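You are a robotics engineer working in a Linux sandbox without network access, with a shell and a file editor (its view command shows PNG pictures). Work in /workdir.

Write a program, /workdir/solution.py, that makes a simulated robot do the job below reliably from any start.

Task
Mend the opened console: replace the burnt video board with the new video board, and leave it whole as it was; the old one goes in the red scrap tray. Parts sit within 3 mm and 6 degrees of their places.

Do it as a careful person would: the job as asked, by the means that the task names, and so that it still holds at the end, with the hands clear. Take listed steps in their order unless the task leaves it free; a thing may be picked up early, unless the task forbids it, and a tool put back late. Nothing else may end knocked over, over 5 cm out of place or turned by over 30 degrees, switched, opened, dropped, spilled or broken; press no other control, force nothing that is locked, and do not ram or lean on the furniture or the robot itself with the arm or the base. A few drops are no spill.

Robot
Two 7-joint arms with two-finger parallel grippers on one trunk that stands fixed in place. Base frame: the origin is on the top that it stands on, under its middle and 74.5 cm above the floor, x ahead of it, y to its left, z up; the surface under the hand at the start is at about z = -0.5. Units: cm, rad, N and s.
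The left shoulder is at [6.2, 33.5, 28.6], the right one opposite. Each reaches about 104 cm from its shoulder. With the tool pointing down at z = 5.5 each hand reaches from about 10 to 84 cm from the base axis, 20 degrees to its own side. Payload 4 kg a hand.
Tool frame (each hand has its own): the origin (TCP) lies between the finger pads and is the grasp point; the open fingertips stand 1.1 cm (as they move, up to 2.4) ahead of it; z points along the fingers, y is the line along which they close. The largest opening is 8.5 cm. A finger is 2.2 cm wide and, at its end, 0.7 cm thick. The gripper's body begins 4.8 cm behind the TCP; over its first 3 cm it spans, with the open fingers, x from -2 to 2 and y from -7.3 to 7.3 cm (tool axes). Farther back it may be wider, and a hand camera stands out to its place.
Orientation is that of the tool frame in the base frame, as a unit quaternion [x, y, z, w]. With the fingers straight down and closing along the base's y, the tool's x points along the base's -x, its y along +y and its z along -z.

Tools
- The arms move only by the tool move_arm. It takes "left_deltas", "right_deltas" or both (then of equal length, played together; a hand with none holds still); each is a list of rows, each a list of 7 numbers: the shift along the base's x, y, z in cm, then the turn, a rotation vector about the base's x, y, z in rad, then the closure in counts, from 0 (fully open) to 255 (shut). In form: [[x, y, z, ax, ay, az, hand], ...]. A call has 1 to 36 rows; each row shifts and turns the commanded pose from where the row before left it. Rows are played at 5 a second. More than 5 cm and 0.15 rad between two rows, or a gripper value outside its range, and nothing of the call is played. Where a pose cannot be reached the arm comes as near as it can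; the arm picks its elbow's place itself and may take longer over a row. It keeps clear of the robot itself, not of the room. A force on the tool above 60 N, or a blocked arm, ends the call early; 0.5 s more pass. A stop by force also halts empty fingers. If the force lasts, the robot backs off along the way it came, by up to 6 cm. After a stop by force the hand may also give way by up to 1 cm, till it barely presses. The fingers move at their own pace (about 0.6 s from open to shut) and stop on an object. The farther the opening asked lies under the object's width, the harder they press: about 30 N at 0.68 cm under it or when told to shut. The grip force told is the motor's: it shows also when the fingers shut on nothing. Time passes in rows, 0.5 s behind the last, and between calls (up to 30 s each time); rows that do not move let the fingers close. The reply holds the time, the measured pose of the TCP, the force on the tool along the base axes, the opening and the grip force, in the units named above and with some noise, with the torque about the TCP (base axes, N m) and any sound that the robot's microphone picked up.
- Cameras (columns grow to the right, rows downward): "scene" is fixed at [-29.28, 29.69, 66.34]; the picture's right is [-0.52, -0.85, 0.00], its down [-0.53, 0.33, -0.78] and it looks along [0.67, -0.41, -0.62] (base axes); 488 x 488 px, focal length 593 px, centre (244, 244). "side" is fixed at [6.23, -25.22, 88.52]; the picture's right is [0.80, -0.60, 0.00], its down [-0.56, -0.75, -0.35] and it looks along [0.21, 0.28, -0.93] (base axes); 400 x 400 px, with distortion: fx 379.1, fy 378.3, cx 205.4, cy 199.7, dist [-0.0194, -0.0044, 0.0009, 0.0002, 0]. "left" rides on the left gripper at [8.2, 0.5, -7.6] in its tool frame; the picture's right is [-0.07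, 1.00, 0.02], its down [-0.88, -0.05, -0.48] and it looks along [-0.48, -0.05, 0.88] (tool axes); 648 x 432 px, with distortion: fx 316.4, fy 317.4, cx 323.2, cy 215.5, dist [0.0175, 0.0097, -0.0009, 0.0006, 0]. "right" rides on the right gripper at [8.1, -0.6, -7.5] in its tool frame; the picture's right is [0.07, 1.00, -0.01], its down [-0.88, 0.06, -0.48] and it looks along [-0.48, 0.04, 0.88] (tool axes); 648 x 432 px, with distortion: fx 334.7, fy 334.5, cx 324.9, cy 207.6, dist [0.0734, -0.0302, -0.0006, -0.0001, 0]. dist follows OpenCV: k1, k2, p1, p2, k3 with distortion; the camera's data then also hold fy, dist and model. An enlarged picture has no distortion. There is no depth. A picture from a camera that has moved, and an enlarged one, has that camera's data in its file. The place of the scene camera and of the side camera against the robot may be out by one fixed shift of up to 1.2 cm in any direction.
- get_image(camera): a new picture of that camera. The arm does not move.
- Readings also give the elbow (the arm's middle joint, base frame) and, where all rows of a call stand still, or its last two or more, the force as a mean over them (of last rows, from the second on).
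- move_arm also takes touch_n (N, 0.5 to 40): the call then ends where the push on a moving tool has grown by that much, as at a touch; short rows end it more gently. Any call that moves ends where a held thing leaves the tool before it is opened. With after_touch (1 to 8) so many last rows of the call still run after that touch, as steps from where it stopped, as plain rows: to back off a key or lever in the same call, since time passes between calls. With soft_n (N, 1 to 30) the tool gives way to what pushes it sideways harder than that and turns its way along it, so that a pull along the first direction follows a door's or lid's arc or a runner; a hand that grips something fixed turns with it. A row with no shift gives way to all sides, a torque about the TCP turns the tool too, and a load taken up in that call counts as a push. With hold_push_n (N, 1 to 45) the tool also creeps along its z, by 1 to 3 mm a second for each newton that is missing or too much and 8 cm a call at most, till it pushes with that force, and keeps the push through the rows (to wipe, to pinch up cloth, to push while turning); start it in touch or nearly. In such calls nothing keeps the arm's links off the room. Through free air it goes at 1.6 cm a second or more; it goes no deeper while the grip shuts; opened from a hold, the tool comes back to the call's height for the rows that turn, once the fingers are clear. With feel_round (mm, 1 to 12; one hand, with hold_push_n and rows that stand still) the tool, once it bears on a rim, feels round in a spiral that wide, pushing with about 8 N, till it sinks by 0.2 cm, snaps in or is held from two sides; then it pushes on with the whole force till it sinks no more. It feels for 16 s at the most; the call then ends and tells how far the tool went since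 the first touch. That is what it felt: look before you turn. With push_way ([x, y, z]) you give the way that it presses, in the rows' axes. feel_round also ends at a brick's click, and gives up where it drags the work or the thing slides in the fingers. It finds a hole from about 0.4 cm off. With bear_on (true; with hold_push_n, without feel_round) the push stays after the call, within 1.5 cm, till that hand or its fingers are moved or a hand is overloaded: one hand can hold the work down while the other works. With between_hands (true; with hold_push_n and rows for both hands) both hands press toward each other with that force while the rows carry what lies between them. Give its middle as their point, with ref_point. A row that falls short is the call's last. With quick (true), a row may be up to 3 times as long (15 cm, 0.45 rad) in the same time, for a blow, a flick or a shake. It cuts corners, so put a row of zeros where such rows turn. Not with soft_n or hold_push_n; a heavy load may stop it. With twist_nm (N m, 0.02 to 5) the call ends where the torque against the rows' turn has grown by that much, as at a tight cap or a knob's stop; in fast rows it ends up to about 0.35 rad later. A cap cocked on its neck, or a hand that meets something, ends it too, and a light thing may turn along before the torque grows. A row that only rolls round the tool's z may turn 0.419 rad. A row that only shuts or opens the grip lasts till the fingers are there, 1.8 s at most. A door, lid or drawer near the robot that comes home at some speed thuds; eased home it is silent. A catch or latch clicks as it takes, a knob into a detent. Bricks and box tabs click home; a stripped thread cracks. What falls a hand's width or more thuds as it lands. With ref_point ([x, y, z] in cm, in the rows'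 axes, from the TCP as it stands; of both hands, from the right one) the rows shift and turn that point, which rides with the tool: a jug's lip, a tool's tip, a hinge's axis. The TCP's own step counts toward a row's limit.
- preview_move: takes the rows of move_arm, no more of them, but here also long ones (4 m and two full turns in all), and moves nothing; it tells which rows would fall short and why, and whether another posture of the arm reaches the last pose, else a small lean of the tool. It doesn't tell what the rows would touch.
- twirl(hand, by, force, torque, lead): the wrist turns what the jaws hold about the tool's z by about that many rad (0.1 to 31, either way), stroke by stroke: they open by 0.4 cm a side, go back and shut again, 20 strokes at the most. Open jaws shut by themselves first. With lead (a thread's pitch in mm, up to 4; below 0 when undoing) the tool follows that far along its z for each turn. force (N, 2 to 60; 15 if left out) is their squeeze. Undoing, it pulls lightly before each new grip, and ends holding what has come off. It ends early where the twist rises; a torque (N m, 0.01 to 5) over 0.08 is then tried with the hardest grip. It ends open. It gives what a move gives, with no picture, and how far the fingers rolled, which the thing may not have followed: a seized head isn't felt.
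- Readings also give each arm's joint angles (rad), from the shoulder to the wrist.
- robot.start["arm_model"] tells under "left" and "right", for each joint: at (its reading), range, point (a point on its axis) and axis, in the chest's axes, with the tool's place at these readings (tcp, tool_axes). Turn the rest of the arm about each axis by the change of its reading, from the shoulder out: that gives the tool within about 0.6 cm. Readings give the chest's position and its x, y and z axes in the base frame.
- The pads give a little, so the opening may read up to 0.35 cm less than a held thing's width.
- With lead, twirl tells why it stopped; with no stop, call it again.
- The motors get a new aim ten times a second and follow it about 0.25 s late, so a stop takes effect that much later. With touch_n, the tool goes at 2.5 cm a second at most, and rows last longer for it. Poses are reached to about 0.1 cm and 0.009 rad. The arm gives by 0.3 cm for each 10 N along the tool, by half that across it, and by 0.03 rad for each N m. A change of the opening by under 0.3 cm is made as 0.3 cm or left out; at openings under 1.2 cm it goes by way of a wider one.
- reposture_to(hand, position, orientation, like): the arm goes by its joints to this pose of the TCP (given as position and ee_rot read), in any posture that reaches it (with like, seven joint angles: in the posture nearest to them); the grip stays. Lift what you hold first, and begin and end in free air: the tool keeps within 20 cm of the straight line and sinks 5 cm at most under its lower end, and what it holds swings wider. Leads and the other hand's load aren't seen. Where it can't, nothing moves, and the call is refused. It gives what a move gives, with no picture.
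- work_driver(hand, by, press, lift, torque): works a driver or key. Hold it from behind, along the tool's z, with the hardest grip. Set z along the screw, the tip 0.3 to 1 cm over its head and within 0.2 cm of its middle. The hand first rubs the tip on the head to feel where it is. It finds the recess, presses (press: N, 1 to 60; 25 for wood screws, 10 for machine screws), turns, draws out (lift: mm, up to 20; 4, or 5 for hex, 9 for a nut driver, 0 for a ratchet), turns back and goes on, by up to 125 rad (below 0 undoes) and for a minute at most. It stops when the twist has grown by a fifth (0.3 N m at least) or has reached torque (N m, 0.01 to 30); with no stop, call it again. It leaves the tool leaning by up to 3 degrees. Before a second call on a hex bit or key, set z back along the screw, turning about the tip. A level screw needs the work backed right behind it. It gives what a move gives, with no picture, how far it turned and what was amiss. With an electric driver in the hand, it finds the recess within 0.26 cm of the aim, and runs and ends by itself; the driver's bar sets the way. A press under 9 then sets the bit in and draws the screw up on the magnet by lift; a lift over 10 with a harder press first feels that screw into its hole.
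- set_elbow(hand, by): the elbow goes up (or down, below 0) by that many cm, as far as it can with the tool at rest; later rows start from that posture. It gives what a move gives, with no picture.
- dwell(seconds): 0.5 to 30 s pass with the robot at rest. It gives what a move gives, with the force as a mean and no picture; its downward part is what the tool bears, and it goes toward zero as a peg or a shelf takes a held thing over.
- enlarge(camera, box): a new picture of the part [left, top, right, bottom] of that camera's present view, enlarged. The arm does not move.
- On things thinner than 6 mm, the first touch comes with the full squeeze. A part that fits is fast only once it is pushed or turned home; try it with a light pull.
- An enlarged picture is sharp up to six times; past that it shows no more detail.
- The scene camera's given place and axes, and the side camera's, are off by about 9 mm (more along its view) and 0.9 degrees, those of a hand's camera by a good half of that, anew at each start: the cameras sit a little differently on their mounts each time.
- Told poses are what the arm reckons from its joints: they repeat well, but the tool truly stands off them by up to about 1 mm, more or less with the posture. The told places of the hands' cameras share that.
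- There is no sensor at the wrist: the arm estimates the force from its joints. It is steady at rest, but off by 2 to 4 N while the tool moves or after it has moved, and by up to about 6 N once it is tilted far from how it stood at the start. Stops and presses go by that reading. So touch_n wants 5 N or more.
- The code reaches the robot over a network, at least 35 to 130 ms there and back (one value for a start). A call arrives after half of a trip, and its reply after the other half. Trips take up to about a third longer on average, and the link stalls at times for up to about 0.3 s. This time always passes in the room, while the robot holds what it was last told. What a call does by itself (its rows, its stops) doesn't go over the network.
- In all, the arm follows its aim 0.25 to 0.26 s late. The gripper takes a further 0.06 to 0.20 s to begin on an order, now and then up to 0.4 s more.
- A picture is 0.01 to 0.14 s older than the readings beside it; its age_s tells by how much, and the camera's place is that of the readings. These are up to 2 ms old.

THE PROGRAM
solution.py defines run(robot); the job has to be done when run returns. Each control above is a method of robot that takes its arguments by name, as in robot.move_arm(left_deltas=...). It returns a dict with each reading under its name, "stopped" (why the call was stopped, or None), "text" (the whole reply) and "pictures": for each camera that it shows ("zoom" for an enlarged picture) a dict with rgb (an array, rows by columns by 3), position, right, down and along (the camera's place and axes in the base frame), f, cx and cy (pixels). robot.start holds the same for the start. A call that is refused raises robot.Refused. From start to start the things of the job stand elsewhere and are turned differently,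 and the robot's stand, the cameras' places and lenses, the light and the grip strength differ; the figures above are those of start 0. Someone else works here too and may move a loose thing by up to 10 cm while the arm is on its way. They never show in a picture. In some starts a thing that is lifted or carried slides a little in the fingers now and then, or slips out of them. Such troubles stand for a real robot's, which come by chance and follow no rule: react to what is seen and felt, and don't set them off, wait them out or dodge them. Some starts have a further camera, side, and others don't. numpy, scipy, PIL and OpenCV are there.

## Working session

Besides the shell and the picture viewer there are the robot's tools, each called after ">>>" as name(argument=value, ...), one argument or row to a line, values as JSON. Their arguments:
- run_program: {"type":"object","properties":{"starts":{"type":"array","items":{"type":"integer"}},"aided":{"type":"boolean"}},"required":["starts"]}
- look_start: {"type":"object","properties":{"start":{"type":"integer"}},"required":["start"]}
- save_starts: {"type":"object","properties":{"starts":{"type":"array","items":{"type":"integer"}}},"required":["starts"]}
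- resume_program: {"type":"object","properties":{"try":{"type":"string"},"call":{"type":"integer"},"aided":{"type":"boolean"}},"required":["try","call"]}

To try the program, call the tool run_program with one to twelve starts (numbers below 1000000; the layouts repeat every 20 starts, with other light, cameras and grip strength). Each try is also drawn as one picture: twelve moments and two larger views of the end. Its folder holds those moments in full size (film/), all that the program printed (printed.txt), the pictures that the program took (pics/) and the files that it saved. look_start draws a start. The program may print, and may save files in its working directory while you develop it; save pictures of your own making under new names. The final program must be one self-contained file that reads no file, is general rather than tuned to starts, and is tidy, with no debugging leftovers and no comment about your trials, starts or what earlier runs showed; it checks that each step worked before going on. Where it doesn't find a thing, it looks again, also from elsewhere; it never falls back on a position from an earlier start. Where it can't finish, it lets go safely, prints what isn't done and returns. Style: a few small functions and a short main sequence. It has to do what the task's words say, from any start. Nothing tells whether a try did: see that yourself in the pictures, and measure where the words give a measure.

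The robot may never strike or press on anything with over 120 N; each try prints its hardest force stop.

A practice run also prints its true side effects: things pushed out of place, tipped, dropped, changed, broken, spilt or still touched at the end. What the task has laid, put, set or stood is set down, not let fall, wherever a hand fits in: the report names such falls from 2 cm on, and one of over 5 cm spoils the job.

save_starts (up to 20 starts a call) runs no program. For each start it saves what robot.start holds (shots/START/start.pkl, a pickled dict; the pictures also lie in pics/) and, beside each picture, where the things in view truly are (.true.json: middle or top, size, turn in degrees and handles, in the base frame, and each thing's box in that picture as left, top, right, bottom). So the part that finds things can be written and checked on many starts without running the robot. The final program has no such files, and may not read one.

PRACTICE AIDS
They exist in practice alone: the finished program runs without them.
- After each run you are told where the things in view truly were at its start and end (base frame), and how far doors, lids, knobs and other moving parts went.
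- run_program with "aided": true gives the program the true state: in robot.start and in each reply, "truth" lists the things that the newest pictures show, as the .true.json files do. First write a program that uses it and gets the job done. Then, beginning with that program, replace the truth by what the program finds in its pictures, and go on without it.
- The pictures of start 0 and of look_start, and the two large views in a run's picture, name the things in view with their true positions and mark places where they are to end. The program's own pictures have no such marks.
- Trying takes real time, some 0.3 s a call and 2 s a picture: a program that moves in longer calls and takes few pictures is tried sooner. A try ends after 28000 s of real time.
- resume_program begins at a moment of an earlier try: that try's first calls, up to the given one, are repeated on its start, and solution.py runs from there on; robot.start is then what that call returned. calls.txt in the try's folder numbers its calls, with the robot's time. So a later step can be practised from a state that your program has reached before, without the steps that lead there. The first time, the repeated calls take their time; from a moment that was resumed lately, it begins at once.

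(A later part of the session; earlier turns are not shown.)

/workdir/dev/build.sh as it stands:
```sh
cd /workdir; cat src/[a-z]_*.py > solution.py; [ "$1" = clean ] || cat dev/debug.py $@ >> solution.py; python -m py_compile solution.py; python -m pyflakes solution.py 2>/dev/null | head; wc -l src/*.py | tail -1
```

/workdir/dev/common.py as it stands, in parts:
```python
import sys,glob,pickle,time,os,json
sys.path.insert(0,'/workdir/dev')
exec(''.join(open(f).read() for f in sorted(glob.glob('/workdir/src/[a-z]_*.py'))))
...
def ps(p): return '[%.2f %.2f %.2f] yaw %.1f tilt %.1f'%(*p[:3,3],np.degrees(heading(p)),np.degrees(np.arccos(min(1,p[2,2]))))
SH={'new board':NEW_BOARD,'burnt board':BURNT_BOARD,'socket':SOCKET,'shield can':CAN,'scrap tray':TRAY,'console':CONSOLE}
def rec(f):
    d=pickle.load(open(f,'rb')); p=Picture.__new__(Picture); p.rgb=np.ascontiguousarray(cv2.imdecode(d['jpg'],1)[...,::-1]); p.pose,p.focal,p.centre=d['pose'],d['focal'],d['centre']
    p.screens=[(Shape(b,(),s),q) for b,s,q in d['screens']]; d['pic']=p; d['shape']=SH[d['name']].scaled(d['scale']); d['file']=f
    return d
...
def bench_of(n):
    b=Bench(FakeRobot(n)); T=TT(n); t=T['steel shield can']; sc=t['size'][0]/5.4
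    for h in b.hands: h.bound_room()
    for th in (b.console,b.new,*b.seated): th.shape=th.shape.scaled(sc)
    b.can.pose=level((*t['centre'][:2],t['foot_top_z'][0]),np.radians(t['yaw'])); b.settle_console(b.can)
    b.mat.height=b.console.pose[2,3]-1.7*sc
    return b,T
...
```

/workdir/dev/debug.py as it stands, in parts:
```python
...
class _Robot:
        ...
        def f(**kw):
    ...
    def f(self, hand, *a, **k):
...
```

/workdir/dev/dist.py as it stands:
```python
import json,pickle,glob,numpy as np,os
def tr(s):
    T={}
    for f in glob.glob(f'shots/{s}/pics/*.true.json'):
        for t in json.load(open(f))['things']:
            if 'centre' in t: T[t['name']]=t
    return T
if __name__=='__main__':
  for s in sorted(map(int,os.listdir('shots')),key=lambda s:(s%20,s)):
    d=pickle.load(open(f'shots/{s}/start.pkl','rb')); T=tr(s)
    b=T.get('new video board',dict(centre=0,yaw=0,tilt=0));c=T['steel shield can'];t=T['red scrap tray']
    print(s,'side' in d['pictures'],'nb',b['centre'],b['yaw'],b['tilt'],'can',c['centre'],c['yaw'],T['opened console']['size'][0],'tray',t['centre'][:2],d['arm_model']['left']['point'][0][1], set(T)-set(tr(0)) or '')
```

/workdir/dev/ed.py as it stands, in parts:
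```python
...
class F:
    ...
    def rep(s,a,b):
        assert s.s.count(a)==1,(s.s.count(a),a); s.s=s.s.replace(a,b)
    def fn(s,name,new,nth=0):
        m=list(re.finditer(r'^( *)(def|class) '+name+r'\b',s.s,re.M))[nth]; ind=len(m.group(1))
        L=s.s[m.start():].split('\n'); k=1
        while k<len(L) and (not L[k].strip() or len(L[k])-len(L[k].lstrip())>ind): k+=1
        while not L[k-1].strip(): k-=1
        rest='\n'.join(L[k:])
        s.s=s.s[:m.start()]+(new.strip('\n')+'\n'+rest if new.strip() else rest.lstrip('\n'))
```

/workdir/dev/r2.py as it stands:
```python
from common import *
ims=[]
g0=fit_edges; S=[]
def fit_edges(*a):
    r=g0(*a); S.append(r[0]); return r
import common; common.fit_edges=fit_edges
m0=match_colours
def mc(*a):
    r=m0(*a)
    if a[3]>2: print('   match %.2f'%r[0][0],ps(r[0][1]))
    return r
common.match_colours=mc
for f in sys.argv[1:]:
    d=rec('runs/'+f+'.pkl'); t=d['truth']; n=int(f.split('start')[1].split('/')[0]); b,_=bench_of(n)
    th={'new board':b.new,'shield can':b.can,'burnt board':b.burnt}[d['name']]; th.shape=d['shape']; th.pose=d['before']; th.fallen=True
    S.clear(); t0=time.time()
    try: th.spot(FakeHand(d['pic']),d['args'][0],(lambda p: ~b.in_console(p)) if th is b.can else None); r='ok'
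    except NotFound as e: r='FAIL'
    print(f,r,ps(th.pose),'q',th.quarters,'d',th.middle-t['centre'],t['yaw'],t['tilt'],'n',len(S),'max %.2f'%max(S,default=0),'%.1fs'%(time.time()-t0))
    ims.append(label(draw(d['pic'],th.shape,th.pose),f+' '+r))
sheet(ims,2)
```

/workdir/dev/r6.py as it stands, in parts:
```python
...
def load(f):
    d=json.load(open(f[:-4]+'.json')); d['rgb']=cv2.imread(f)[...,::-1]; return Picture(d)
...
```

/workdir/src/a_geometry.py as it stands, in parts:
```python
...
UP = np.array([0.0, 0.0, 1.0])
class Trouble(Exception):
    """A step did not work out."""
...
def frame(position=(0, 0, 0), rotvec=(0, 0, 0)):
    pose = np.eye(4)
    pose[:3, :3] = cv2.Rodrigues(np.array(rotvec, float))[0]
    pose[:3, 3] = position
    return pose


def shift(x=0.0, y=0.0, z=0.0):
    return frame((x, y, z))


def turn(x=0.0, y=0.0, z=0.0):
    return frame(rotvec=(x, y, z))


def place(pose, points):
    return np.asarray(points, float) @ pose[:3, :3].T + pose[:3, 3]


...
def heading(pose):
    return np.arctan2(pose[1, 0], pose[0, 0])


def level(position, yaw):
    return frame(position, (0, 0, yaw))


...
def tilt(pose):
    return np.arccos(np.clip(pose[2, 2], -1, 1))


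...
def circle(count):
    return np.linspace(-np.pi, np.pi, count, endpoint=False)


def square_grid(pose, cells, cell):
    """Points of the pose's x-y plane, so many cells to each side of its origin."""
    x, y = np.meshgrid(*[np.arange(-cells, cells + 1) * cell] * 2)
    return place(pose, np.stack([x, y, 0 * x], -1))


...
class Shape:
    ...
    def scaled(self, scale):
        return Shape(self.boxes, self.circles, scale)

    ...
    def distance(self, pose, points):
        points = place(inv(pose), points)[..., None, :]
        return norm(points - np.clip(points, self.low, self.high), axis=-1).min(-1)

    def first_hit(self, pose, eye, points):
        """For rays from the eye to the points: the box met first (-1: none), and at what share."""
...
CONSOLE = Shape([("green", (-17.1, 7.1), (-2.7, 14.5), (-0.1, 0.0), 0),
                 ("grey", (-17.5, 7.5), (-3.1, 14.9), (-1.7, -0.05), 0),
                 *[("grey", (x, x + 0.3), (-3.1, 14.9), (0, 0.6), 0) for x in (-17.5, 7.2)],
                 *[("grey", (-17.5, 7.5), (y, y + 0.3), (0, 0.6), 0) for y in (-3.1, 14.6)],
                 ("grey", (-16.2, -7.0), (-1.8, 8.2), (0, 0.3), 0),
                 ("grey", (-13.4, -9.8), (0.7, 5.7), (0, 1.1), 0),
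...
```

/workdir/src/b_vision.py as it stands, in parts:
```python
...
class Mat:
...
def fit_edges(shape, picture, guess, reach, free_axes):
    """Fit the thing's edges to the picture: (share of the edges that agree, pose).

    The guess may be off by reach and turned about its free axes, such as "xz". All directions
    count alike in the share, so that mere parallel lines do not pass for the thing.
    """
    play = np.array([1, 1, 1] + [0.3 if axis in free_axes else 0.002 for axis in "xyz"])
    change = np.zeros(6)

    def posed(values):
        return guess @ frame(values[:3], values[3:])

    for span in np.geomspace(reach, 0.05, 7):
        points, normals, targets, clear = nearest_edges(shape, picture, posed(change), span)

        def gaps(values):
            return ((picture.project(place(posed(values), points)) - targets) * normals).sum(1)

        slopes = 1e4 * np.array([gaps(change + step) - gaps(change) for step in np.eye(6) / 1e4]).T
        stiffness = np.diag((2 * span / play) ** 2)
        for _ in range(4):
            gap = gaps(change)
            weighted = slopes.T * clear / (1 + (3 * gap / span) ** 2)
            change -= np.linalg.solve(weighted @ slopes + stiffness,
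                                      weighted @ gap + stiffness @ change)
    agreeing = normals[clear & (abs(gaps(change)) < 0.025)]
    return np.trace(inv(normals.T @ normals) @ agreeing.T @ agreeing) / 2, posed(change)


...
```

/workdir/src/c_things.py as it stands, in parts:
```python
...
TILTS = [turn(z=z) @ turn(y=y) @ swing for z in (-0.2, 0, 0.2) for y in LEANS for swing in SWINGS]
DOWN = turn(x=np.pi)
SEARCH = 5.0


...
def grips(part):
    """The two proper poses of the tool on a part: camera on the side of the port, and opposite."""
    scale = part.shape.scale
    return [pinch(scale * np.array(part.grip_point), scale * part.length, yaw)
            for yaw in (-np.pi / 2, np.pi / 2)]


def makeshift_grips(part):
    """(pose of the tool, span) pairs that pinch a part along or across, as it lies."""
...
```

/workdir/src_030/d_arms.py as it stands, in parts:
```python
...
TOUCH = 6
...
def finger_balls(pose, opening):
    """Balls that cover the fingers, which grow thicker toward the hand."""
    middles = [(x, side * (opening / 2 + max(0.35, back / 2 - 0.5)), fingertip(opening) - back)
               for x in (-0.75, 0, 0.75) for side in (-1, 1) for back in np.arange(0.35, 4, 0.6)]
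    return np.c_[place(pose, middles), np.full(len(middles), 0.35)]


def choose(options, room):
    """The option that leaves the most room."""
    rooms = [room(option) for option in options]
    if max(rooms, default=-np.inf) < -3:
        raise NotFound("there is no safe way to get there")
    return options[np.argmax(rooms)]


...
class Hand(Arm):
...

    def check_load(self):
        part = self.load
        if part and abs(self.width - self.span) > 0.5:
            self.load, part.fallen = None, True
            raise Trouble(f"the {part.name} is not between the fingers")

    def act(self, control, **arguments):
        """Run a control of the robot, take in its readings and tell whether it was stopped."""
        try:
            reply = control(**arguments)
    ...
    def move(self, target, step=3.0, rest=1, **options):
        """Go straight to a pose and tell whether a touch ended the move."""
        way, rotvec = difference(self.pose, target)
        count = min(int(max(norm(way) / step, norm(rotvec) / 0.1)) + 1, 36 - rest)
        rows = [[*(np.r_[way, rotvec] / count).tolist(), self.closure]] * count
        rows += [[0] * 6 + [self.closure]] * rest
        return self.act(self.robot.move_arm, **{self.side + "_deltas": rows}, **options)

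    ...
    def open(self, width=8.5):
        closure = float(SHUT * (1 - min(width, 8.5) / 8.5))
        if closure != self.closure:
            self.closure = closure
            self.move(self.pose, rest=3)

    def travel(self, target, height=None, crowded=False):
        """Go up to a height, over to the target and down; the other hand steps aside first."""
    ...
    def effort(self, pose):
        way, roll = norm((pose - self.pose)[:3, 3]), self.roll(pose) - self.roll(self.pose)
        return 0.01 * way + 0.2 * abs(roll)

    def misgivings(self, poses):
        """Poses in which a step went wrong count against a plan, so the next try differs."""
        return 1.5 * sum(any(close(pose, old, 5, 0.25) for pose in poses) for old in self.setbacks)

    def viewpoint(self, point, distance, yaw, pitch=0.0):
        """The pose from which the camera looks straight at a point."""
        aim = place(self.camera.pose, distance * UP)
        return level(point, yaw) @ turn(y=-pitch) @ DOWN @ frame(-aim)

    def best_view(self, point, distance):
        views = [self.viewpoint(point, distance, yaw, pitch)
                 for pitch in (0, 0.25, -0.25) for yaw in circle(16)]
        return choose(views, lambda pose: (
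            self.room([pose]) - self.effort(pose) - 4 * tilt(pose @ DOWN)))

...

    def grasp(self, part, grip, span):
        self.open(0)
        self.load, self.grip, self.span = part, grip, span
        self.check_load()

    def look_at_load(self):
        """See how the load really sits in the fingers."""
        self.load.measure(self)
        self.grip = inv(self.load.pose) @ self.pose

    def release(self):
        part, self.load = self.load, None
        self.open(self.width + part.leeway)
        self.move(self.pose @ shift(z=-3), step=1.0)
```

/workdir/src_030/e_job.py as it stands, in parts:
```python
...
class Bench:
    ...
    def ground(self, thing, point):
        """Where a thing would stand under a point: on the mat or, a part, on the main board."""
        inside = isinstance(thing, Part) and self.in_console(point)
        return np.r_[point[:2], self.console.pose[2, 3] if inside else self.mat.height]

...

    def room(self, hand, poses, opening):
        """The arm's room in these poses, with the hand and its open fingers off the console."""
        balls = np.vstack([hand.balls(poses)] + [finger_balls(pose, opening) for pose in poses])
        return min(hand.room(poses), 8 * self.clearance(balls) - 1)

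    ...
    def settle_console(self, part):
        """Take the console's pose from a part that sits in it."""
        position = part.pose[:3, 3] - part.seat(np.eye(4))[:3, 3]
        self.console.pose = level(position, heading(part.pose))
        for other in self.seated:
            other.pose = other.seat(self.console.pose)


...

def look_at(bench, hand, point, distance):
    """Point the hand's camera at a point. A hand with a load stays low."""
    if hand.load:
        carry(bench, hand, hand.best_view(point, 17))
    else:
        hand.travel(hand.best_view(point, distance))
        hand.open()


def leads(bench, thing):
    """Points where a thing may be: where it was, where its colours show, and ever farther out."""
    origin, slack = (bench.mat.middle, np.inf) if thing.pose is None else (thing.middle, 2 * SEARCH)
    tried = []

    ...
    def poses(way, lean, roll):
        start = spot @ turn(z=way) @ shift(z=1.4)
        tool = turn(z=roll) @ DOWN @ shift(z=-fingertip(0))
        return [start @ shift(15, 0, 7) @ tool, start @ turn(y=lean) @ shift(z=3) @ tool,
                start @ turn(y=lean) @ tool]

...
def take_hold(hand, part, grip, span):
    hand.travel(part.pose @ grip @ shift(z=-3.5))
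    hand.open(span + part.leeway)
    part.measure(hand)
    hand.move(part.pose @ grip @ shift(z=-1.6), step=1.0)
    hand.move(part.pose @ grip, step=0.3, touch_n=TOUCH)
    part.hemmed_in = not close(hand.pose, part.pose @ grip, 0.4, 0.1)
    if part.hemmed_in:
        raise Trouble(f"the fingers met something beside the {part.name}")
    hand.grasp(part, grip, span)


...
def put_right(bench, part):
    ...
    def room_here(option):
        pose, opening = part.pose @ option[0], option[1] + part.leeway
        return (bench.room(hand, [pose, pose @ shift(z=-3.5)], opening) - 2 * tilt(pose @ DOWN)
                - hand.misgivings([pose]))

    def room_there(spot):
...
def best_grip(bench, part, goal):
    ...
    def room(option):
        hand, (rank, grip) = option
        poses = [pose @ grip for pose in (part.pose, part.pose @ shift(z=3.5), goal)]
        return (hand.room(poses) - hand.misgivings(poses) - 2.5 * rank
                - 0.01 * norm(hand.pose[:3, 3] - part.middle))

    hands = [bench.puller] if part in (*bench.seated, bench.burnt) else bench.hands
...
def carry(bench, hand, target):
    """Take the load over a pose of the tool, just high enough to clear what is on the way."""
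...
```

```bash
cd /workdir && cat > dev/hemmed.py <<'E'
from common import *
for log in sorted(glob.glob('runs/0[23]*_start*/log.txt')):
    R=os.path.dirname(log); L=open(log).read().split('\n')
    fs=sorted(glob.glob(R+'/*_measure_*.pkl'),key=lambda f:int(os.path.basename(f).split('_')[0]))
    if not fs: continue
    d=pickle.load(open(fs[0],'rb')); con=level(d['after'][:3,3],heading(d['after'])); sc=d['scale']; C=CONSOLE.scaled(sc)
    for i,l in enumerate(L):
        if '> take_hold' not in l: continue
        depth=len(l[9:])-len(l[9:].lstrip())
        pr=any('put_right' in x for x in L[max(0,i-40):i]) and not any('best_grip' in x for x in L[i-2:i])
        m=[k for k in range(i,min(i+40,len(L))) if 'MEASURE' in L[k]]
        if not m or pr: continue
        n=int(L[m[0]].split()[0]); f=glob.glob(R+'/%03d_measure_*.pkl'%n)
        if not f: continue
        d=pickle.load(open(f[0],'rb'))
        if norm(d['after'][:2,3]-con[:2,3])<.5: continue
        P=(Can if 'shield' in d['name'] else Board)(d['name'],SH[d['name']].scaled(sc),0); P.pose=d['after']
        b=finger_balls(P.pose@grips(P)[0],P.length*sc+P.leeway); cl=(C.distance(con,b[:,:3])-b[:,3]).min()
        g=square_grid(frame(P.middle),2,1.0); g=g[C.distance(con,g)>0]; hid=np.sum(C.first_hit(con,d['pose'][:3,3],g)[1]<1)/25
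        out=[x.split('take_hold')[1] for x in L[m[0]:m[0]+6] if 'TROUBLE in take_hold' in x]
        if cl<.5 or out or hid>0: print(R[5:],n,d['name'],'tilt %.0f clear %.2f hid %.2f'%(np.degrees(tilt(P.pose)),cl,hid),place(inv(con),P.middle).round(1),out)
E
python dev/hemmed.py
```

```text
020_start20 847 burnt board tilt 13 clear -0.35 hid 0.00 [-4.4  1.3  1. ] []
020_start24 186 burnt board tilt 0 clear -0.10 hid 0.00 [-7.9  2.1  1.1] []
021_start26 368 new board tilt 0 clear 1.46 hid 0.08 [10.7 13.  -1. ] []
022_start28 329 new board tilt 0 clear 0.07 hid 0.00 [ 9.8 11.5 -0.9] []
022_start28 380 new board tilt 11 clear -0.31 hid 0.00 [6.5 8.7 1.1] [' the fingers met something beside the new board']
022_start28 422 new board tilt 10 clear -0.30 hid 0.00 [6.5 8.7 1.1] [' the fingers met something beside the new board']
022_start28 464 new board tilt 10 clear -0.29 hid 0.00 [6.4 8.7 1.1] [' the fingers met something beside the new board']
022_start29 304 new board tilt 0 clear -0.10 hid 0.00 [10.4  7.7 -1. ] [' the fingers met something beside the new board']
022_start29 352 new board tilt 0 clear -0.09 hid 0.00 [10.4  7.7 -1. ] [' the fingers met something beside the new board']
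022_start29 400 new board tilt 0 clear -0.07 hid 0.00 [10.5  7.7 -1. ] [' the fingers met something beside the new board']
022_start29 448 new board tilt 0 clear -0.10 hid 0.00 [10.4  7.7 -1. ] [' the fingers met something beside the new board']
022_start30 194 burnt board tilt 4 clear -0.13 hid 0.00 [-5.   1.4  1.2] []
022_start30 295 new board tilt 7 clear -0.18 hid 0.00 [4.7 5.5 1. ] [' the fingers met something beside the new board']
022_start30 337 new board tilt 7 clear -0.20 hid 0.00 [4.7 5.5 1. ] [' the fingers met something beside the new board']
022_start30 379 new board tilt 7 clear -0.22 hid 0.00 [4.6 5.5 1. ] [' the fingers met something beside the new board']
022_start30 421 new board tilt 0 clear -0.11 hid 0.00 [4.7 5.5 0.8] [' the fingers met something beside the new board']
022_start32 249 burnt board tilt 0 clear -0.10 hid 0.00 [-8.2  1.8  1.1] [' the fingers met something beside the burnt board']
022_start32 296 burnt board tilt 0 clear -0.10 hid 0.00 [-8.2  1.9  1.1] []
022_start32 345 new board tilt 0 clear 7.06 hid 0.00 [18.8  8.5 -1.1] [' the new board is not where it was expected']
022_start33 216 burnt board tilt 19 clear -0.35 hid 0.08 [-1.7  1.   1.2] []
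022_start34 224 burnt board tilt 12 clear -0.09 hid 0.00 [-4.   2.2  1. ] []
022_start35 185 burnt board tilt 19 clear -0.35 hid 0.12 [-1.5  1.   1.3] []
022_start35 227 new board tilt 11 clear 5.02 hid 0.00 [14.9  8.4 -0.5] [' the new board is not where it was expected']
022_start36 195 burnt board tilt 19 clear -0.35 hid 0.00 [-2.4  0.9  1.1] []
023_start35 185 burnt board tilt 14 clear -0.35 hid 0.00 [-4.6  1.5  1.2] []
024_start35 184 burnt board tilt 14 clear -0.35 hid 0.00 [-4.9  1.4  1.1] []
025_start28 220 burnt board tilt 5 clear 0.41 hid 0.00 [-5.5 -0.   0.9] []
025_start28 315 new board tilt 0 clear -0.23 hid 0.00 [ 8.6  9.8 -0.9] [' the fingers met something beside the new board']
025_start29 195 burnt board tilt 17 clear -0.35 hid 0.00 [-1.9  1.   1.2] []
025_start30 192 burnt board tilt 14 clear -0.35 hid 0.00 [-4.6  1.6  1.1] []
025_start30 292 new board tilt 0 clear -0.35 hid 0.00 [7.2 6.8 1.2] [' the fingers met something beside the new board']
025_start33 195 burnt board tilt 6 clear 0.49 hid 0.00 [-6.8  1.   1. ] []
025_start33 393 new board tilt 10 clear 0.47 hid 0.00 [-4.7 -2.4  1.3] []
025_start34 326 new board tilt 0 clear 0.36 hid 0.00 [11.   3.3 -1. ] [' the fingers met something beside the new board']
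025_start34 452 new board tilt 0 clear 0.50 hid 0.00 [ 6.8 -5.9 -1. ] []
025_start36 194 burnt board tilt 4 clear -0.02 hid 0.00 [-5.   0.3  1.1] []
025_start37 185 burnt board tilt 22 clear 0.45 hid 0.00 [-7.5  1.3  1.4] []
025_start37 236 new board tilt 0 clear 2.32 hid 0.00 [12.4  6.1 -1. ] [' the new board is not where it was expected']
025_start37 405 new board tilt 0 clear -0.35 hid 0.00 [ 9.6  8.4 -0.9] [' the fingers met something beside the new board']
025_start39 251 new board tilt 0 clear 3.49 hid 0.00 [11.4 19.3 -1.1] [' the new board is not where it was expected']
025_start39 448 new board tilt 18 clear -0.35 hid 0.04 [-0.   0.8  1.4] []
025_start40 202 burnt board tilt 17 clear -0.35 hid 0.00 [-1.9  1.   1.1] []
025_start40 255 new board tilt 0 clear 3.81 hid 0.00 [13.5  6.2 -1. ] [' the new board is not where it was expected']
025_start58 185 burnt board tilt 9 clear -0.20 hid 0.00 [-4.7  0.6  1.1] []
025_start58 274 new board tilt 0 clear -0.33 hid 0.00 [10.2  9.5 -0.9] [' the fingers met something beside the new board']
026_start41 197 burnt board tilt 14 clear -0.35 hid 0.00 [-4.9  1.2  1.1] []
026_start41 249 new board tilt 0 clear 2.78 hid 0.00 [12.6 14.1 -1. ] [' the new board is not where it was expected']
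026_start58 123 burnt board tilt 1 clear -0.35 hid 0.04 [ 0.5 -0.7  1. ] []
026_start58 194 burnt board tilt 17 clear -0.35 hid 0.08 [-2.1  0.4  1.1] []
026_start58 427 shield can tilt 0 clear 3.68 hid 0.00 [-9.6 -7.9 -0.7] [' the shield can is not where it was expected']
027_start37 190 burnt board tilt 5 clear -0.00 hid 0.00 [-5.   0.8  0.9] []
027_start37 380 new board tilt 8 clear -0.25 hid 0.04 [2.1 3.  1. ] []
029_start67 228 new board tilt 0 clear 1.08 hid 0.00 [11.2 11.9 -0.9] [' the new board is not where it was expected']
030_start73 187 burnt board tilt 21 clear -0.01 hid 0.00 [-15.4   2.2   1.5] []
030_start74 193 burnt board tilt 10 clear -0.35 hid 0.00 [-13.3   8.6   1.1] [' the fingers met something beside the burnt board']
030_start74 1587 burnt board tilt 11 clear -0.35 hid 0.00 [-13.3   8.7   1.1] [' the fingers met something beside the burnt board']
030_start77 275 burnt board tilt 7 clear 0.28 hid 0.00 [-6.5  1.2  1. ] []
030_start78 212 new board tilt 0 clear 2.28 hid 0.00 [13.1 11.1 -1. ] [' the new board is not between the fingers']
030_start83 227 new board tilt 0 clear 1.25 hid 0.00 [11.9  7.6 -1. ] [' the new board is not where it was expected']
```

```bash
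cd /workdir; ls /tmp/bash_jobs.1000/87628f578060; cat /tmp/bash_jobs.1000/87628f578060/rc 2>/dev/null; cat /tmp/fit_before.txt /tmp/fit_after.txt 2>/dev/null; diff -rq src src_030; ps aux | grep bench_fit | head -3
```

```text
pid
rc
stderr
stdout
waiter
0
runs/013_start11/119_measure_burnt.pkl True [-0.007 -0.006  0.174] [-0.238 -0.071 -0.002]
runs/020_start20/137_measure_burnt.pkl True [-0.27  -0.078  0.081] [-0.056  0.211 -0.   ]
runs/025_start37/190_measure_burnt.pkl True [ 0.071  0.062 -0.185] [0.013 0.117 0.047]
runs/026_start41/202_measure_burnt.pkl True [ 0.156 -0.037  0.298] [-0.048 -0.234  0.002]
burnt held {'WRONG': 4, 'ok': 41, 'near': 1}
burnt lying {'ok': 104, 'near': 4}
new held {'ok': 127, 'near': 5}
new lying {'ok': 191, 'near': 2, 'none': 5}
runs/022_start32/271_measure_socket.pkl False [0.401 0.686 1.205] [-0.096 -0.189  0.059]
runs/022_start35/161_measure_socket.pkl False [ 0.137 -0.049 -0.337] [0.    0.    0.007]
socket held {}
socket lying {'WRONG': 2, 'ok': 75, 'near': 2, 'none': 3}

real	5m55.433s
user	4m41.232s
sys	1m13.235s
runs/013_start11/119_measure_burnt.pkl True [-0.007 -0.006  0.174] [-0.238 -0.071 -0.002]
runs/018_start13/130_measure_burnt.pkl True [-0.208 -0.004 -0.077] [-0.007  0.242 -0.001]
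runs/025_start37/190_measure_burnt.pkl True [ 0.066  0.068 -0.196] [0.015 0.128 0.051]
runs/025_start37/190_measure_burnt.pkl True [ 0.071  0.062 -0.185] [0.013 0.117 0.047]
burnt held {'WRONG': 4, 'ok': 40, 'near': 2}
burnt lying {'near': 4, 'ok': 104}
runs/018_start9/447_measure_new.pkl True [0.102 0.031 0.181] [ 0.051 -0.173  0.   ]
new held {'near': 12, 'WRONG': 1, 'ok': 119}
new lying {'near': 3, 'none': 5, 'ok': 190}
runs/022_start32/271_measure_socket.pkl False [0.225 0.405 0.68 ] [-0.085 -0.12   0.047]
runs/022_start35/161_measure_socket.pkl False [ 0.137 -0.049 -0.337] [0.    0.    0.007]
socket held {}
socket lying {'none': 3, 'WRONG': 2, 'ok': 75, 'near': 2}

real	5m21.971s
user	4m15.704s
sys	1m5.305s
Files src/a_geometry.py and src_030/a_geometry.py differ
Files src/b_vision.py and src_030/b_vision.py differ
Files src/c_things.py and src_030/c_things.py differ
agent     9341  0.0  0.0   4320  2680 ?        S    00:44   0:00 grep bench_fit
```

```bash
cd /workdir && cat > /tmp/e.py <<'E'
import sys; sys.path.insert(0,'/workdir/dev')
from ed import F
with F('b') as f:
    f.rep('''    The guess may be off by reach and turned about its free axes, such as "xz". All directions
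    count alike in the share, so that mere parallel lines do not pass for the thing.
''','''    The guess may be off by reach and turned about its free axes, such as "xz". Edges have to agree
    in all directions, so that mere parallel lines do not pass for the thing.
''')
    f.rep('''    return np.trace(inv(normals.T @ normals) @ agreeing.T @ agreeing) / 2, posed(change)
''','''    all_round = np.trace(np.linalg.pinv(normals.T @ normals) @ agreeing.T @ agreeing) / 2
    return min(len(agreeing) / len(normals), all_round), posed(change)
''')
with F('d') as f:
    f.fn('check_load','''
    def check_load(self):
        """Notice a load that has left the fingers or tipped over between them."""
        part = self.load
        if part and abs(self.width - self.span) > 0.5:
            self.load = part if self.width > 0.5 else None
            self.span, part.fallen = self.width, True
            raise Trouble(f"the {part.name} has slipped")
''')
    f.fn('best_view','')
    f.fn('grasp','''
    def grasp(self, part, grip, span):
        self.open(0)
        self.load, self.grip, self.span = part, grip, self.width
        if abs(self.width - span) > 0.5:
            part.fallen = True
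            self.release()
            raise Trouble(f"the {part.name} is not between the fingers")
''')
with F('e') as f:
    f.rep('''    def room(self, hand, poses, opening):
''','''    def hidden(self, hand, pose, point):
        """How many square cm round a point the console hides from a hand in that pose."""
        shape, console = self.console.shape, self.console.pose
        if console is None:
            return 0
        eye, near = place(pose, hand.camera.eye), square_grid(frame(point), 2, 1.0)
        outside = near[shape.distance(console, near) > 0]
        return np.sum(shape.first_hit(console, eye, outside)[1] < 1)

    def room(self, hand, poses, opening):
''')
    f.fn('look_at','''
def look_at(bench, hand, point, distance):
    """Give the hand's camera a clear view of a point. A hand with a load stays low."""
    views = [hand.viewpoint(point, 17 if hand.load else distance, yaw, pitch)
             for pitch in (0, 0.25, -0.25) for yaw in circle(16)]
    view = choose(views, lambda pose: (hand.room([pose]) - hand.effort(pose) - 4 * tilt(pose @ DOWN)
                                       - 0.3 * bench.hidden(hand, pose, point + 0.3 * UP)))
    if hand.load:
        carry(bench, hand, view)
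    else:
        hand.travel(view)
        hand.open()
''')
    f.rep('''    hand.move(part.pose @ grip @ shift(z=-1.6), step=1.0)
''','''    hand.move(part.pose @ grip @ shift(z=-1.6), step=0.5, touch_n=2 * TOUCH)
''')
    f.rep('''    hand.travel(part.pose @ grip @ shift(z=-3.5))
''','''    hand.travel(part.pose @ grip @ HOVER)
''')
    f.rep('''        return (bench.room(hand, [pose, pose @ shift(z=-3.5)], opening) - 2 * tilt(pose @ DOWN)
                - hand.misgivings([pose]))
''','''        return (bench.room(hand, [pose, pose @ HOVER], opening) - 2 * tilt(pose @ DOWN)
                - hand.misgivings([pose]) - 0.3 * bench.hidden(hand, pose @ HOVER, part.middle))
''')
    f.rep('''        poses = [pose @ grip for pose in (part.pose, part.pose @ shift(z=3.5), goal)]
        return (hand.room(poses) - hand.misgivings(poses) - 2.5 * rank
                - 0.01 * norm(hand.pose[:3, 3] - part.middle))
''','''        poses = [part.pose @ grip @ HOVER, part.pose @ grip, goal @ grip]
        return (hand.room(poses) - hand.misgivings(poses) - 2.5 * rank
                - 0.3 * bench.hidden(hand, poses[0], part.middle)
                - 0.01 * norm(hand.pose[:3, 3] - part.middle))
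''')
with F('c') as f:
    f.rep('''DOWN = turn(x=np.pi)
''','''DOWN = turn(x=np.pi)
HOVER = shift(z=-3.5)
''')
E
python /tmp/e.py && grep -n -B3 -A3 "def picture" src/d_arms.py && cat > /tmp/t.py <<'E'
import sys; sys.path.insert(0,'/workdir/dev')
from common import *
b,T=bench_of(14)
R='runs/030_start74/'
d=rec(R+'078_measure_shield.pkl'); sc=d['scale']
for th in (b.console,b.new,*b.seated): th.shape=th.shape.scaled(sc)
b.can.pose=d['after']; b.settle_console(b.can); b.mat.height=b.console.pose[2,3]-1.7*sc
P=b.burnt; b.seated=[b.socket]; d=rec(R+'231_measure_burnt.pkl'); P.pose=d['after']; h=b.hands[0]
for g,span in makeshift_grips(P):
    pose=P.pose@g
    print('%.1f'%span,ps(pose),'room %.1f'%b.room(h,[pose,pose@HOVER],span+1),'hid',b.hidden(h,pose@HOVER,P.middle))
pt=b.ground(P,P.middle)
print([int(b.hidden(h,h.viewpoint(pt,19,y),pt+.3*UP)) for y in circle(16)])
pt=b.console.pose[:3,3]
print([int(b.hidden(h,h.viewpoint(pt,17,y),pt+.3*UP)) for y in circle(16)])
pt=b.ground(b.console,b.console.middle)
print([int(b.hidden(h,h.viewpoint(pt,35,y),pt+.3*UP)) for y in circle(16)])
E
python /tmp/t.py | awk 'NR<=12 || NR>36'
```

```text
230-        aim = place(self.camera.pose, distance * UP)
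231-        return level(point, yaw) @ turn(y=-pitch) @ DOWN @ frame(-aim)
232-
233:    def picture(self, data, subject=None):
234-        """A picture of this hand's camera, knowing what the fingers and their load hide."""
235-        picture = Picture(data)
236-        self.note_pose(picture.pose @ inv(self.camera.pose))
2.8 [37.54 5.81 5.64] yaw 126.1 tilt 169.8 room -3.8 hid 0
3.3 [37.53 5.80 5.60] yaw -143.6 tilt 169.8 room 1.0 hid 0
2.8 [37.54 5.81 5.64] yaw -53.9 tilt 169.8 room -3.8 hid 1
3.3 [37.53 5.80 5.60] yaw 36.4 tilt 169.8 room 1.0 hid 6
2.8 [37.94 5.23 5.52] yaw 123.0 tilt 159.0 room -3.8 hid 1
3.3 [38.06 6.20 5.37] yaw -143.2 tilt 152.7 room -3.8 hid 0
2.8 [37.11 6.37 5.55] yaw -50.8 tilt 161.2 room -3.8 hid 1
3.3 [36.97 5.39 5.62] yaw 36.0 tilt 172.8 room 3.1 hid 2
2.8 [37.11 6.37 5.55] yaw 129.2 tilt 161.2 room -3.8 hid 0
3.3 [36.97 5.39 5.62] yaw -144.0 tilt 172.8 room 3.1 hid 0
2.8 [37.94 5.23 5.52] yaw -57.0 tilt 159.0 room -3.8 hid 1
3.3 [38.06 6.20 5.37] yaw 36.8 tilt 152.7 room -3.8 hid 14
[0, 0, 0, 0, 0, 0, 1, 3, 5, 6, 6, 4, 1, 0, 0, 0]
[4, 4, 4, 3, 3, 3, 3, 3, 4, 4, 4, 3, 3, 3, 3, 3]
[0, 0, 0, 0, 0, 0, 0, 0, 0, 0, 0, 0, 0, 0, 0, 0]
```

```bash
cd /workdir && for k in best_grip best_view calibrate bracing_poses free_place step_aside carry_over_tray put_right roll_on; do echo -n "$k: "; grep -h "choose $k" runs/02[89]*/log.txt runs/030*/log.txt | sed 's/.*room //' | awk '{print $1}' | sort -n | head -8 | tr '\n' ' '; echo; done
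```

```text
best_grip: -1.9 0.5 2.0 2.2 2.3 2.3 2.4 3.0 
best_view: -2.1 -1.9 -1.7 0.4 1.7 1.7 1.7 1.8 
calibrate: 3.5 3.5 3.5 3.5 3.6 3.6 3.6 3.6 
bracing_poses: 1.4 1.4 2.4 2.5 2.5 2.6 2.6 2.6 
free_place: -1.0 2.9 3.2 3.3 4.6 4.7 5.0 5.1 
step_aside: -0.5 1.0 1.3 1.7 1.9 2.3 3.1 3.2 
carry_over_tray: 0.5 0.8 1.2 1.4 1.5 2.6 2.8 3.7 
put_right: -2.4 2.9 4.0 4.0 4.0 
roll_on: 
```

```bash
cd /workdir && sh dev/build.sh && awk 'length>100' src/*.py; python dev/r2.py 030_start74/775_spot_burnt 030_start74/1003_spot_burnt 030_start74/1032_spot_burnt $(cat /tmp/boards /tmp/cans) 2>&1 | grep -v match | cut -c1-170
```

```text
 1464 total
Traceback (most recent call last):
  File "/workdir/dev/r2.py", line 14, in <module>
    d=rec('runs/'+f+'.pkl'); t=d['truth']; n=int(f.split('start')[1].split('/')[0]); b,_=bench_of(n)
                                                                                         ~~~~~~~~^^^
  File "/workdir/dev/common.py", line 27, in bench_of
    b=Bench(FakeRobot(n)); T=TT(n); t=T['steel shield can']; sc=t['size'][0]/5.4
            ~~~~~~~~~^^^
  File "/workdir/dev/common.py", line 25, in __init__
    def __init__(s,n): s.start=pickle.load(open(f'/workdir/shots/{n}/start.pkl','rb'))
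                                           ~~~~^^^^^^^^^^^^^^^^^^^^^^^^^^^^^^^^^^^^^^
FileNotFoundError: [Errno 2] No such file or directory: '/workdir/shots/74/start.pkl'
```

>>> run_program(
  starts=[74],
  aided=true,
)

```text
start 74: the program ran to its end; ended at 342 s after 272 calls; force stops 0; side effects: none; picture: runs/031_start74/film.png
truly, at the start (base frame, cm): new video board middle [48.2, -22.5, 1.4], turned -65.0 degrees; steel shield can middle [36.7, -10.2, 3.5], turned -60.0 degrees; red scrap tray top [35.3, 18.9, 1.0], turned -137.0 degrees; red scrap tray middle [35.3, 18.9, 1.8], turned 43.0 degrees; opened console middle [39.3, -2.7, 3.2], turned -60.0 degrees; video board leaflet middle [63.6, 2.0, 13.2], turned -76.0 degrees; teal job board middle [37.2, -4.4, 0.7], turned -76.0 degrees
truly, at the end (base frame, cm): new video board middle [36.7, -10.2, 3.5], turned -60.0 degrees; steel shield can middle [36.7, -10.2, 3.5], turned -60.0 degrees; burnt video board middle [35.5, 18.7, 1.8], turned -24.0 degrees; red scrap tray top [35.3, 18.9, 1.0], turned -137.0 degrees; opened console middle [39.3, -2.7, 3.2], turned -60.0 degrees; teal job board middle [37.2, -4.4, 0.7], turned -76.0 degrees; video board leaflet middle [63.6, 2.0, 13.2], turned -76.0 degrees; red scrap tray middle [35.3, 18.9, 1.8], turned 43.0 degrees
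The console is mended.
calls 272 real 393 s cpu 12
```

```bash
cd /workdir && sed -i 's/b,_=bench_of(n)/b,_=bench_of(n if n<60 else n%20)/' dev/r2.py && python dev/r2.py 030_start74/775_spot_burnt 030_start74/1003_spot_burnt 030_start74/1032_spot_burnt $(cat /tmp/boards /tmp/cans) 2>&1 | grep -v match | cut -c1-170; grep -n -A12 "> take_hold left burnt" runs/031_start74/log.txt | cut -c1-200 | sed 's/  */ /g'; cat dev/drop.py
```

```text
030_start74/775_spot_burnt FAIL [48.28 -22.84 2.22] yaw -160.0 tilt 90.0 q 1 d [ 10.542 -27.784  -1.279] -54.0 11 n 27 max 0.71 1.9s
030_start74/1003_spot_burnt FAIL [56.43 -12.51 2.22] yaw 70.0 tilt 90.0 q 1 d [ 19.584 -18.35   -1.279] -54.0 11 n 189 max 0.48 12.5s
030_start74/1032_spot_burnt FAIL [55.91 -7.43 2.22] yaw 70.0 tilt 90.0 q 1 d [ 19.063 -13.266  -1.279] -54.0 11 n 216 max 0.44 14.1s
022_start33/361_spot_new ok [36.84 -16.86 2.21] yaw 136.5 tilt 41.0 q 0 d [-0.038 -0.009  0.326] 137.0 42 n 27 max 0.76 1.7s
022_start33/371_spot_new ok [36.83 -16.89 2.19] yaw 136.5 tilt 41.2 q 0 d [-0.049 -0.033  0.305] 137.0 42 n 27 max 0.77 1.7s
022_start35/348_spot_new ok [38.46 -12.42 2.11] yaw 4.0 tilt 180.0 q -2 d [-0.035 -0.117  0.304] 4.0 180 n 1 max 0.93 0.1s
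022_start35/376_spot_new ok [38.43 -12.34 2.06] yaw -176.0 tilt 180.0 q -2 d [-0.072 -0.036  0.253] 4.0 180 n 1 max 0.78 0.1s
022_start36/306_spot_new ok [38.62 -15.03 2.64] yaw 26.7 tilt 42.8 q 0 d [ 0.019 -0.052  0.11 ] 27.0 43 n 8 max 0.86 0.7s
022_start36/326_spot_new ok [38.61 -15.03 2.62] yaw 26.7 tilt 42.7 q 0 d [ 0.018 -0.054  0.085] 27.0 43 n 8 max 0.89 0.6s
021_start26/455_spot_shield ok [19.29 -1.45 1.87] yaw -115.8 tilt 170.2 q -2 d [ 0.081 -0.055 -0.528] -116.0 168 n 3 max 0.94 0.2s
021_start26/1234_spot_shield ok [19.29 -1.42 1.94] yaw -115.0 tilt 165.0 q -2 d [ 0.168  0.038 -0.433] -116.0 168 n 16 max 0.93 0.8s
021_start26/994_spot_shield ok [19.29 -1.34 2.15] yaw -115.8 tilt 170.4 q -2 d [ 0.073  0.042 -0.25 ] -116.0 168 n 27 max 0.84 1.0s
022_start32/600_spot_shield ok [18.75 -9.46 2.58] yaw -84.8 tilt 180.0 q -2 d [-0.047  0.041 -0.245] -85.0 180 n 27 max 0.75 1.2s
022_start34/592_spot_shield ok [28.49 -16.85 2.50] yaw -59.2 tilt 180.0 q -2 d [ 0.086 -0.052 -0.39 ] -59.0 180 n 2 max 0.91 0.1s
022_start36/452_spot_shield ok [21.07 -2.57 2.56] yaw -109.5 tilt 180.0 q -2 d [ 0.07   0.033 -0.237] -109.0 180 n 6 max 0.87 0.3s
129:118 146.5 > take_hold left burnt board
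130-119 147.9 repo l dq 0.03 -> [34.68, 5.66, 14.24] F [0.9, 0.9, -2.0] w 8.52 q357 [-0.03 0.03 1.43] 
131-120 149.2 repo l dq 0.04 -> [35.94, -2.09, 14.22] F [0.3, -0.2, 0.0] w 8.52 q357 [-0.04 0.03 1.53] 
132-121 150.7 repo l dq 0.04 -> [37.23, -9.77, 14.21] F [0.2, 0.6, -1.8] w 8.52 q357 [-0.04 0.03 1.65] 
133-122 151.8 repo l dq 0.05 -> [37.25, -9.74, 9.15] F [0.6, 1.1, -1.0] w 8.52 q357 [-0.05 0.04 1.64] 
134-123 152.8 move l [-0.02 -0.04 0.03] -> [37.18, -9.8, 9.16] F [-0.5, -1.1, -2.2] w 8.52 q357 [-0.05 0.04 1.64] 
135-124 154.6 move l [0. 0. 0.] -> [37.18, -9.8, 9.17] F [-0.5, -1.2, -2.1] w 4.28 q357 [-0.05 0.04 1.64] 
136-125 154.6 MEASURE burnt board [36.65 -10.12 2.78] y-59.7 t0.0 => [36.66 -10.12 2.86] y-59.7 t0.0 [0.81] TRUE d [-0.04 0.08 0.06] y -60.0 t 0
137-126 156.3 move l [ 0.04 0.03 -1.82] -> [37.29, -9.75, 7.43] F [1.0, 1.2, -2.0] w 4.28 q357 [-0.05 0.04 1.64] 
138-127 158.3 move l [-0.04 -0.03 -1.67] -> [37.18, -9.75, 5.67] F [1.0, 2.0, -0.1] w 4.28 q357 [-0.05 0.05 1.64] 
139-128 160.0 move l [0. 0. 0.] -> [37.2, -9.79, 5.78] F [-1.1, 2.2, 1.0] w 3.32 q357 [-0.05 0.05 1.64] 
140-128 160.0 > pull_out left
141-128 160.0 > bracing_poses right

import itertools as _it
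_rng = []
_left = {('burnt board', False): 1, ('new board', False): 2, ('shield can', True): 2}
def carry(bench, hand, target, _g=carry):
    if not _rng: _rng.append(np.random.default_rng(int(abs(hand.camera_error[0, 3]) * 1e6)))
    key = (hand.load.name, bench.new in bench.seated)
    way = (target[:3, 3] - hand.pose[:3, 3]) * (1, 1, 0)
    if _left.get(key) and _sys._getframe(1).f_code.co_name != 'put_right':
        _left[key] -= 1; u = min(_rng[0].uniform(1.5, 9), norm(way) * _rng[0].uniform(.3, 1))
        mid = frame(u * unit(way)) @ hand.pose; name = hand.load.name
        _g(bench, hand, mid)
        hand.robot.move_arm(**{hand.side + '_deltas': [[0] * 6 + [255 * (1 - (hand.width + .6) / 8.5)]] * 3})
        hand.robot.get_image(camera=hand.side); t = _S['truth'][_NAMES[name]]
        _log('DROP', name, 'after %.1f' % u, 'console xyz', place(inv(bench.console.pose), hand.load.pose[:3, 3]), 'landed', place(inv(bench.console.pose), t['centre']), 'tilt', t['tilt'])
        hand.lift(0.01, rest=3)
    return _g(bench, hand, target)
def leads(bench, thing, _g=leads):
    yield from _it.islice(_g(bench, thing), 7)
    raise SystemError('lost ' + thing.name)
def run(robot, _g=run):
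    try: _g(robot)
    except SystemError as e: print(e)
```

```bash
cd /workdir && sed -e "s/^_left = .*/_left = {('burnt board', False): 1}/" -e "s/u = min(_rng\[0\].uniform(1.5, 9), norm(way) \* _rng\[0\].uniform(.3, 1))/u = min(_rng[0].uniform(11, 19), norm(way))/" dev/drop.py > dev/drop2.py && diff dev/drop.py dev/drop2.py; sh dev/build.sh dev/drop2.py
```

```text
4c4
< _left = {('burnt board', False): 1, ('new board', False): 2, ('shield can', True): 2}
---
> _left = {('burnt board', False): 1}
10c10
<         _left[key] -= 1; u = min(_rng[0].uniform(1.5, 9), norm(way) * _rng[0].uniform(.3, 1))
---
>         _left[key] -= 1; u = min(_rng[0].uniform(11, 19), norm(way))
 1464 total
```

>>> run_program(
  starts=[74,94,114,85,87,90],
  aided=true,
)

```text
start 74: the program ran to its end; ended at 513 s after 412 calls; force stops 0; side effects: none; picture: runs/032_start74/film.png
truly, at the start (base frame, cm): new video board middle [48.2, -22.5, 1.4], turned -65.0 degrees; steel shield can middle [36.7, -10.2, 3.5], turned -60.0 degrees; red scrap tray top [35.3, 18.9, 1.0], turned -137.0 degrees; red scrap tray middle [35.3, 18.9, 1.8], turned 43.0 degrees; opened console middle [39.3, -2.7, 3.2], turned -60.0 degrees; video board leaflet middle [63.6, 2.0, 13.2], turned -76.0 degrees; teal job board middle [37.2, -4.4, 0.7], turned -76.0 degrees
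truly, at the end (base frame, cm): steel shield can middle [36.7, -9.4, 3.5], turned -63.0 degrees; burnt video board middle [34.4, 18.2, 1.8], turned -42.0 degrees; red scrap tray top [35.3, 18.9, 1.1], turned -137.0 degrees; opened console middle [39.7, -2.1, 3.2], turned -63.0 degrees; teal job board middle [37.2, -4.4, 0.7], turned -76.0 degrees; video board leaflet middle [63.6, 2.0, 13.2], turned -76.0 degrees; red scrap tray middle [35.3, 18.9, 1.8], turned 43.0 degrees
Trouble: the fingers met something beside the shield can.
Trouble: the burnt board has slipped.
Trouble: the new board has slipped.
The console is mended.
calls 412 real 555 s cpu 18

start 94: the program ran to its end; ended at 399 s after 323 calls; force stops 0; side effects: none; picture: runs/032_start94/film.png
truly, at the start (base frame, cm): new video board middle [48.2, -22.5, 1.4], turned -65.0 degrees; steel shield can middle [36.7, -10.2, 3.5], turned -60.0 degrees; red scrap tray top [35.3, 18.9, 1.0], turned -137.0 degrees; video board leaflet middle [63.6, 2.0, 13.2], turned -76.0 degrees; opened console middle [39.3, -2.7, 3.2], turned -60.0 degrees; red scrap tray middle [35.3, 18.9, 1.8], turned 43.0 degrees; teal job board middle [37.2, -4.4, 0.7], turned -76.0 degrees
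truly, at the end (base frame, cm): new video board middle [36.8, -10.2, 3.5], turned -59.0 degrees; steel shield can middle [36.8, -10.2, 3.5], turned -59.0 degrees; burnt video board middle [35.1, 18.6, 1.8], turned -41.0 degrees; red scrap tray top [35.3, 18.9, 1.0], turned -137.0 degrees; opened console middle [39.3, -2.7, 3.2], turned -60.0 degrees; teal job board middle [37.2, -4.4, 0.7], turned -76.0 degrees; video board leaflet middle [63.6, 2.0, 13.2], turned -76.0 degrees; red scrap tray middle [35.3, 18.9, 1.8], turned 43.0 degrees
Trouble: the burnt board has slipped.
The console is mended.
calls 323 real 459 s cpu 18

start 114: the program ran to its end; ended at 434 s after 348 calls; force stops 0; side effects: none; picture: runs/032_start114/film.png
truly, at the start (base frame, cm): new video board middle [48.2, -22.5, 1.4], turned -65.0 degrees; steel shield can middle [36.7, -10.2, 3.5], turned -60.0 degrees; red scrap tray top [35.3, 18.9, 1.0], turned -137.0 degrees; opened console middle [39.3, -2.7, 3.2], turned -60.0 degrees; red scrap tray middle [35.3, 18.9, 1.8], turned 43.0 degrees; teal job board middle [37.2, -4.4, 0.7], turned -76.0 degrees; video board leaflet middle [63.6, 2.0, 13.2], turned -76.0 degrees
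truly, at the end (base frame, cm): new video board middle [36.7, -10.0, 3.5], turned -61.0 degrees; steel shield can middle [36.7, -10.0, 3.5], turned -61.0 degrees; burnt video board middle [34.8, 18.8, 1.8], turned -70.0 degrees; red scrap tray top [35.3, 18.9, 1.1], turned -137.0 degrees; opened console middle [39.4, -2.6, 3.2], turned -61.0 degrees; teal job board middle [37.2, -4.4, 0.7], turned -76.0 degrees; video board leaflet middle [63.6, 2.0, 13.2], turned -76.0 degrees; red scrap tray middle [35.3, 18.9, 1.8], turned 43.0 degrees; white plug middle [51.7, -76.7, 0.5], turned 14.0 degrees; yellow plug middle [48.2, -77.5, 0.5], turned 14.0 degrees
Trouble: the burnt board has slipped.
The console is mended.
calls 348 real 502 s cpu 17

start 85: the program ran to its end; ended at 366 s after 276 calls; force stops 0; side effects: none; picture: runs/032_start85/film.png
truly, at the start (base frame, cm): new video board middle [38.2, -23.8, 2.1], turned -11.0 degrees; steel shield can middle [34.6, -8.5, 3.5], turned -81.0 degrees; red scrap tray top [40.7, 21.0, 1.0], turned -107.0 degrees; red scrap tray middle [40.7, 21.0, 1.7], turned 73.0 degrees; opened console middle [39.8, -2.4, 3.1], turned -81.0 degrees; video board leaflet middle [64.3, -6.1, 13.1], turned -92.0 degrees; teal job board middle [37.0, -5.3, 0.6], turned -92.0 degrees
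truly, at the end (base frame, cm): new video board middle [38.2, -23.7, 2.0], turned -11.0 degrees; steel shield can middle [27.5, -9.9, 1.7], turned -81.0 degrees; burnt video board middle [37.2, 5.2, 4.5], turned -80.0 degrees; red scrap tray top [40.7, 21.1, 0.9], turned -107.0 degrees; red scrap tray middle [40.7, 21.1, 1.7], turned 73.0 degrees; opened console middle [39.8, -2.3, 3.1], turned -81.0 degrees; teal job board middle [37.0, -5.3, 0.6], turned -92.0 degrees; video board leaflet middle [64.3, -6.1, 13.1], turned -92.0 degrees
Trouble: the burnt board has slipped.
lost burnt board

start 87: the program ran to its end; ended at 426 s after 313 calls; force stops 0; side effects: none; picture: runs/032_start87/film.png
truly, at the start (base frame, cm): new video board middle [44.0, -17.8, 1.3], turned -16.0 degrees; steel shield can middle [32.9, -5.8, 3.4], turned -94.0 degrees; red scrap tray top [42.0, 19.4, 0.9], turned -108.0 degrees; red scrap tray middle [42.0, 19.4, 1.7], turned 72.0 degrees; opened console middle [39.3, -1.0, 3.1], turned -94.0 degrees; video board leaflet middle [64.8, -6.0, 13.0], turned -95.0 degrees; teal job board middle [37.2, -3.6, 0.5], turned -94.0 degrees
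truly, at the end (base frame, cm): new video board middle [32.9, -5.7, 3.4], turned -94.0 degrees; steel shield can middle [32.9, -5.7, 3.4], turned -94.0 degrees; burnt video board middle [41.4, 19.1, 1.6], turned -81.0 degrees; red scrap tray top [42.0, 19.4, 0.9], turned -108.0 degrees; opened console middle [39.3, -1.0, 3.1], turned -94.0 degrees; teal job board middle [37.2, -3.6, 0.5], turned -94.0 degrees; red scrap tray middle [42.0, 19.4, 1.7], turned 72.0 degrees; video board leaflet middle [64.8, -6.0, 13.0], turned -95.0 degrees
Trouble: the burnt board has slipped.
The console is mended.
calls 313 real 462 s cpu 14

start 90: the program ran to its end; ended at 434 s after 336 calls; force stops 0; side effects: none; picture: runs/032_start90/film.png
truly, at the start (base frame, cm): new video board middle [45.0, -9.5, 1.4], turned -89.0 degrees; steel shield can middle [33.4, -1.4, 3.4], turned -75.0 degrees; red scrap tray top [34.3, 26.9, 1.0], turned -100.0 degrees; video board leaflet middle [62.1, 5.9, 13.1], turned -82.0 degrees; opened console middle [37.6, 4.9, 3.1], turned -75.0 degrees; teal job board middle [35.1, 2.0, 0.7], turned -82.0 degrees; red scrap tray middle [34.3, 26.9, 1.8], turned 80.0 degrees
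truly, at the end (base frame, cm): new video board middle [33.4, -1.4, 3.4], turned -75.0 degrees; steel shield can middle [33.4, -1.4, 3.4], turned -75.0 degrees; burnt video board middle [33.8, 26.4, 1.7], turned -58.0 degrees; red scrap tray top [34.3, 26.9, 1.0], turned -100.0 degrees; teal job board middle [35.1, 2.0, 0.7], turned -82.0 degrees; opened console middle [37.7, 4.9, 3.1], turned -75.0 degrees; video board leaflet middle [62.1, 5.9, 13.1], turned -82.0 degrees; red scrap tray middle [34.3, 26.9, 1.8], turned 80.0 degrees
Trouble: the burnt board has slipped.
The console is mended.
calls 336 real 484 s cpu 16
```

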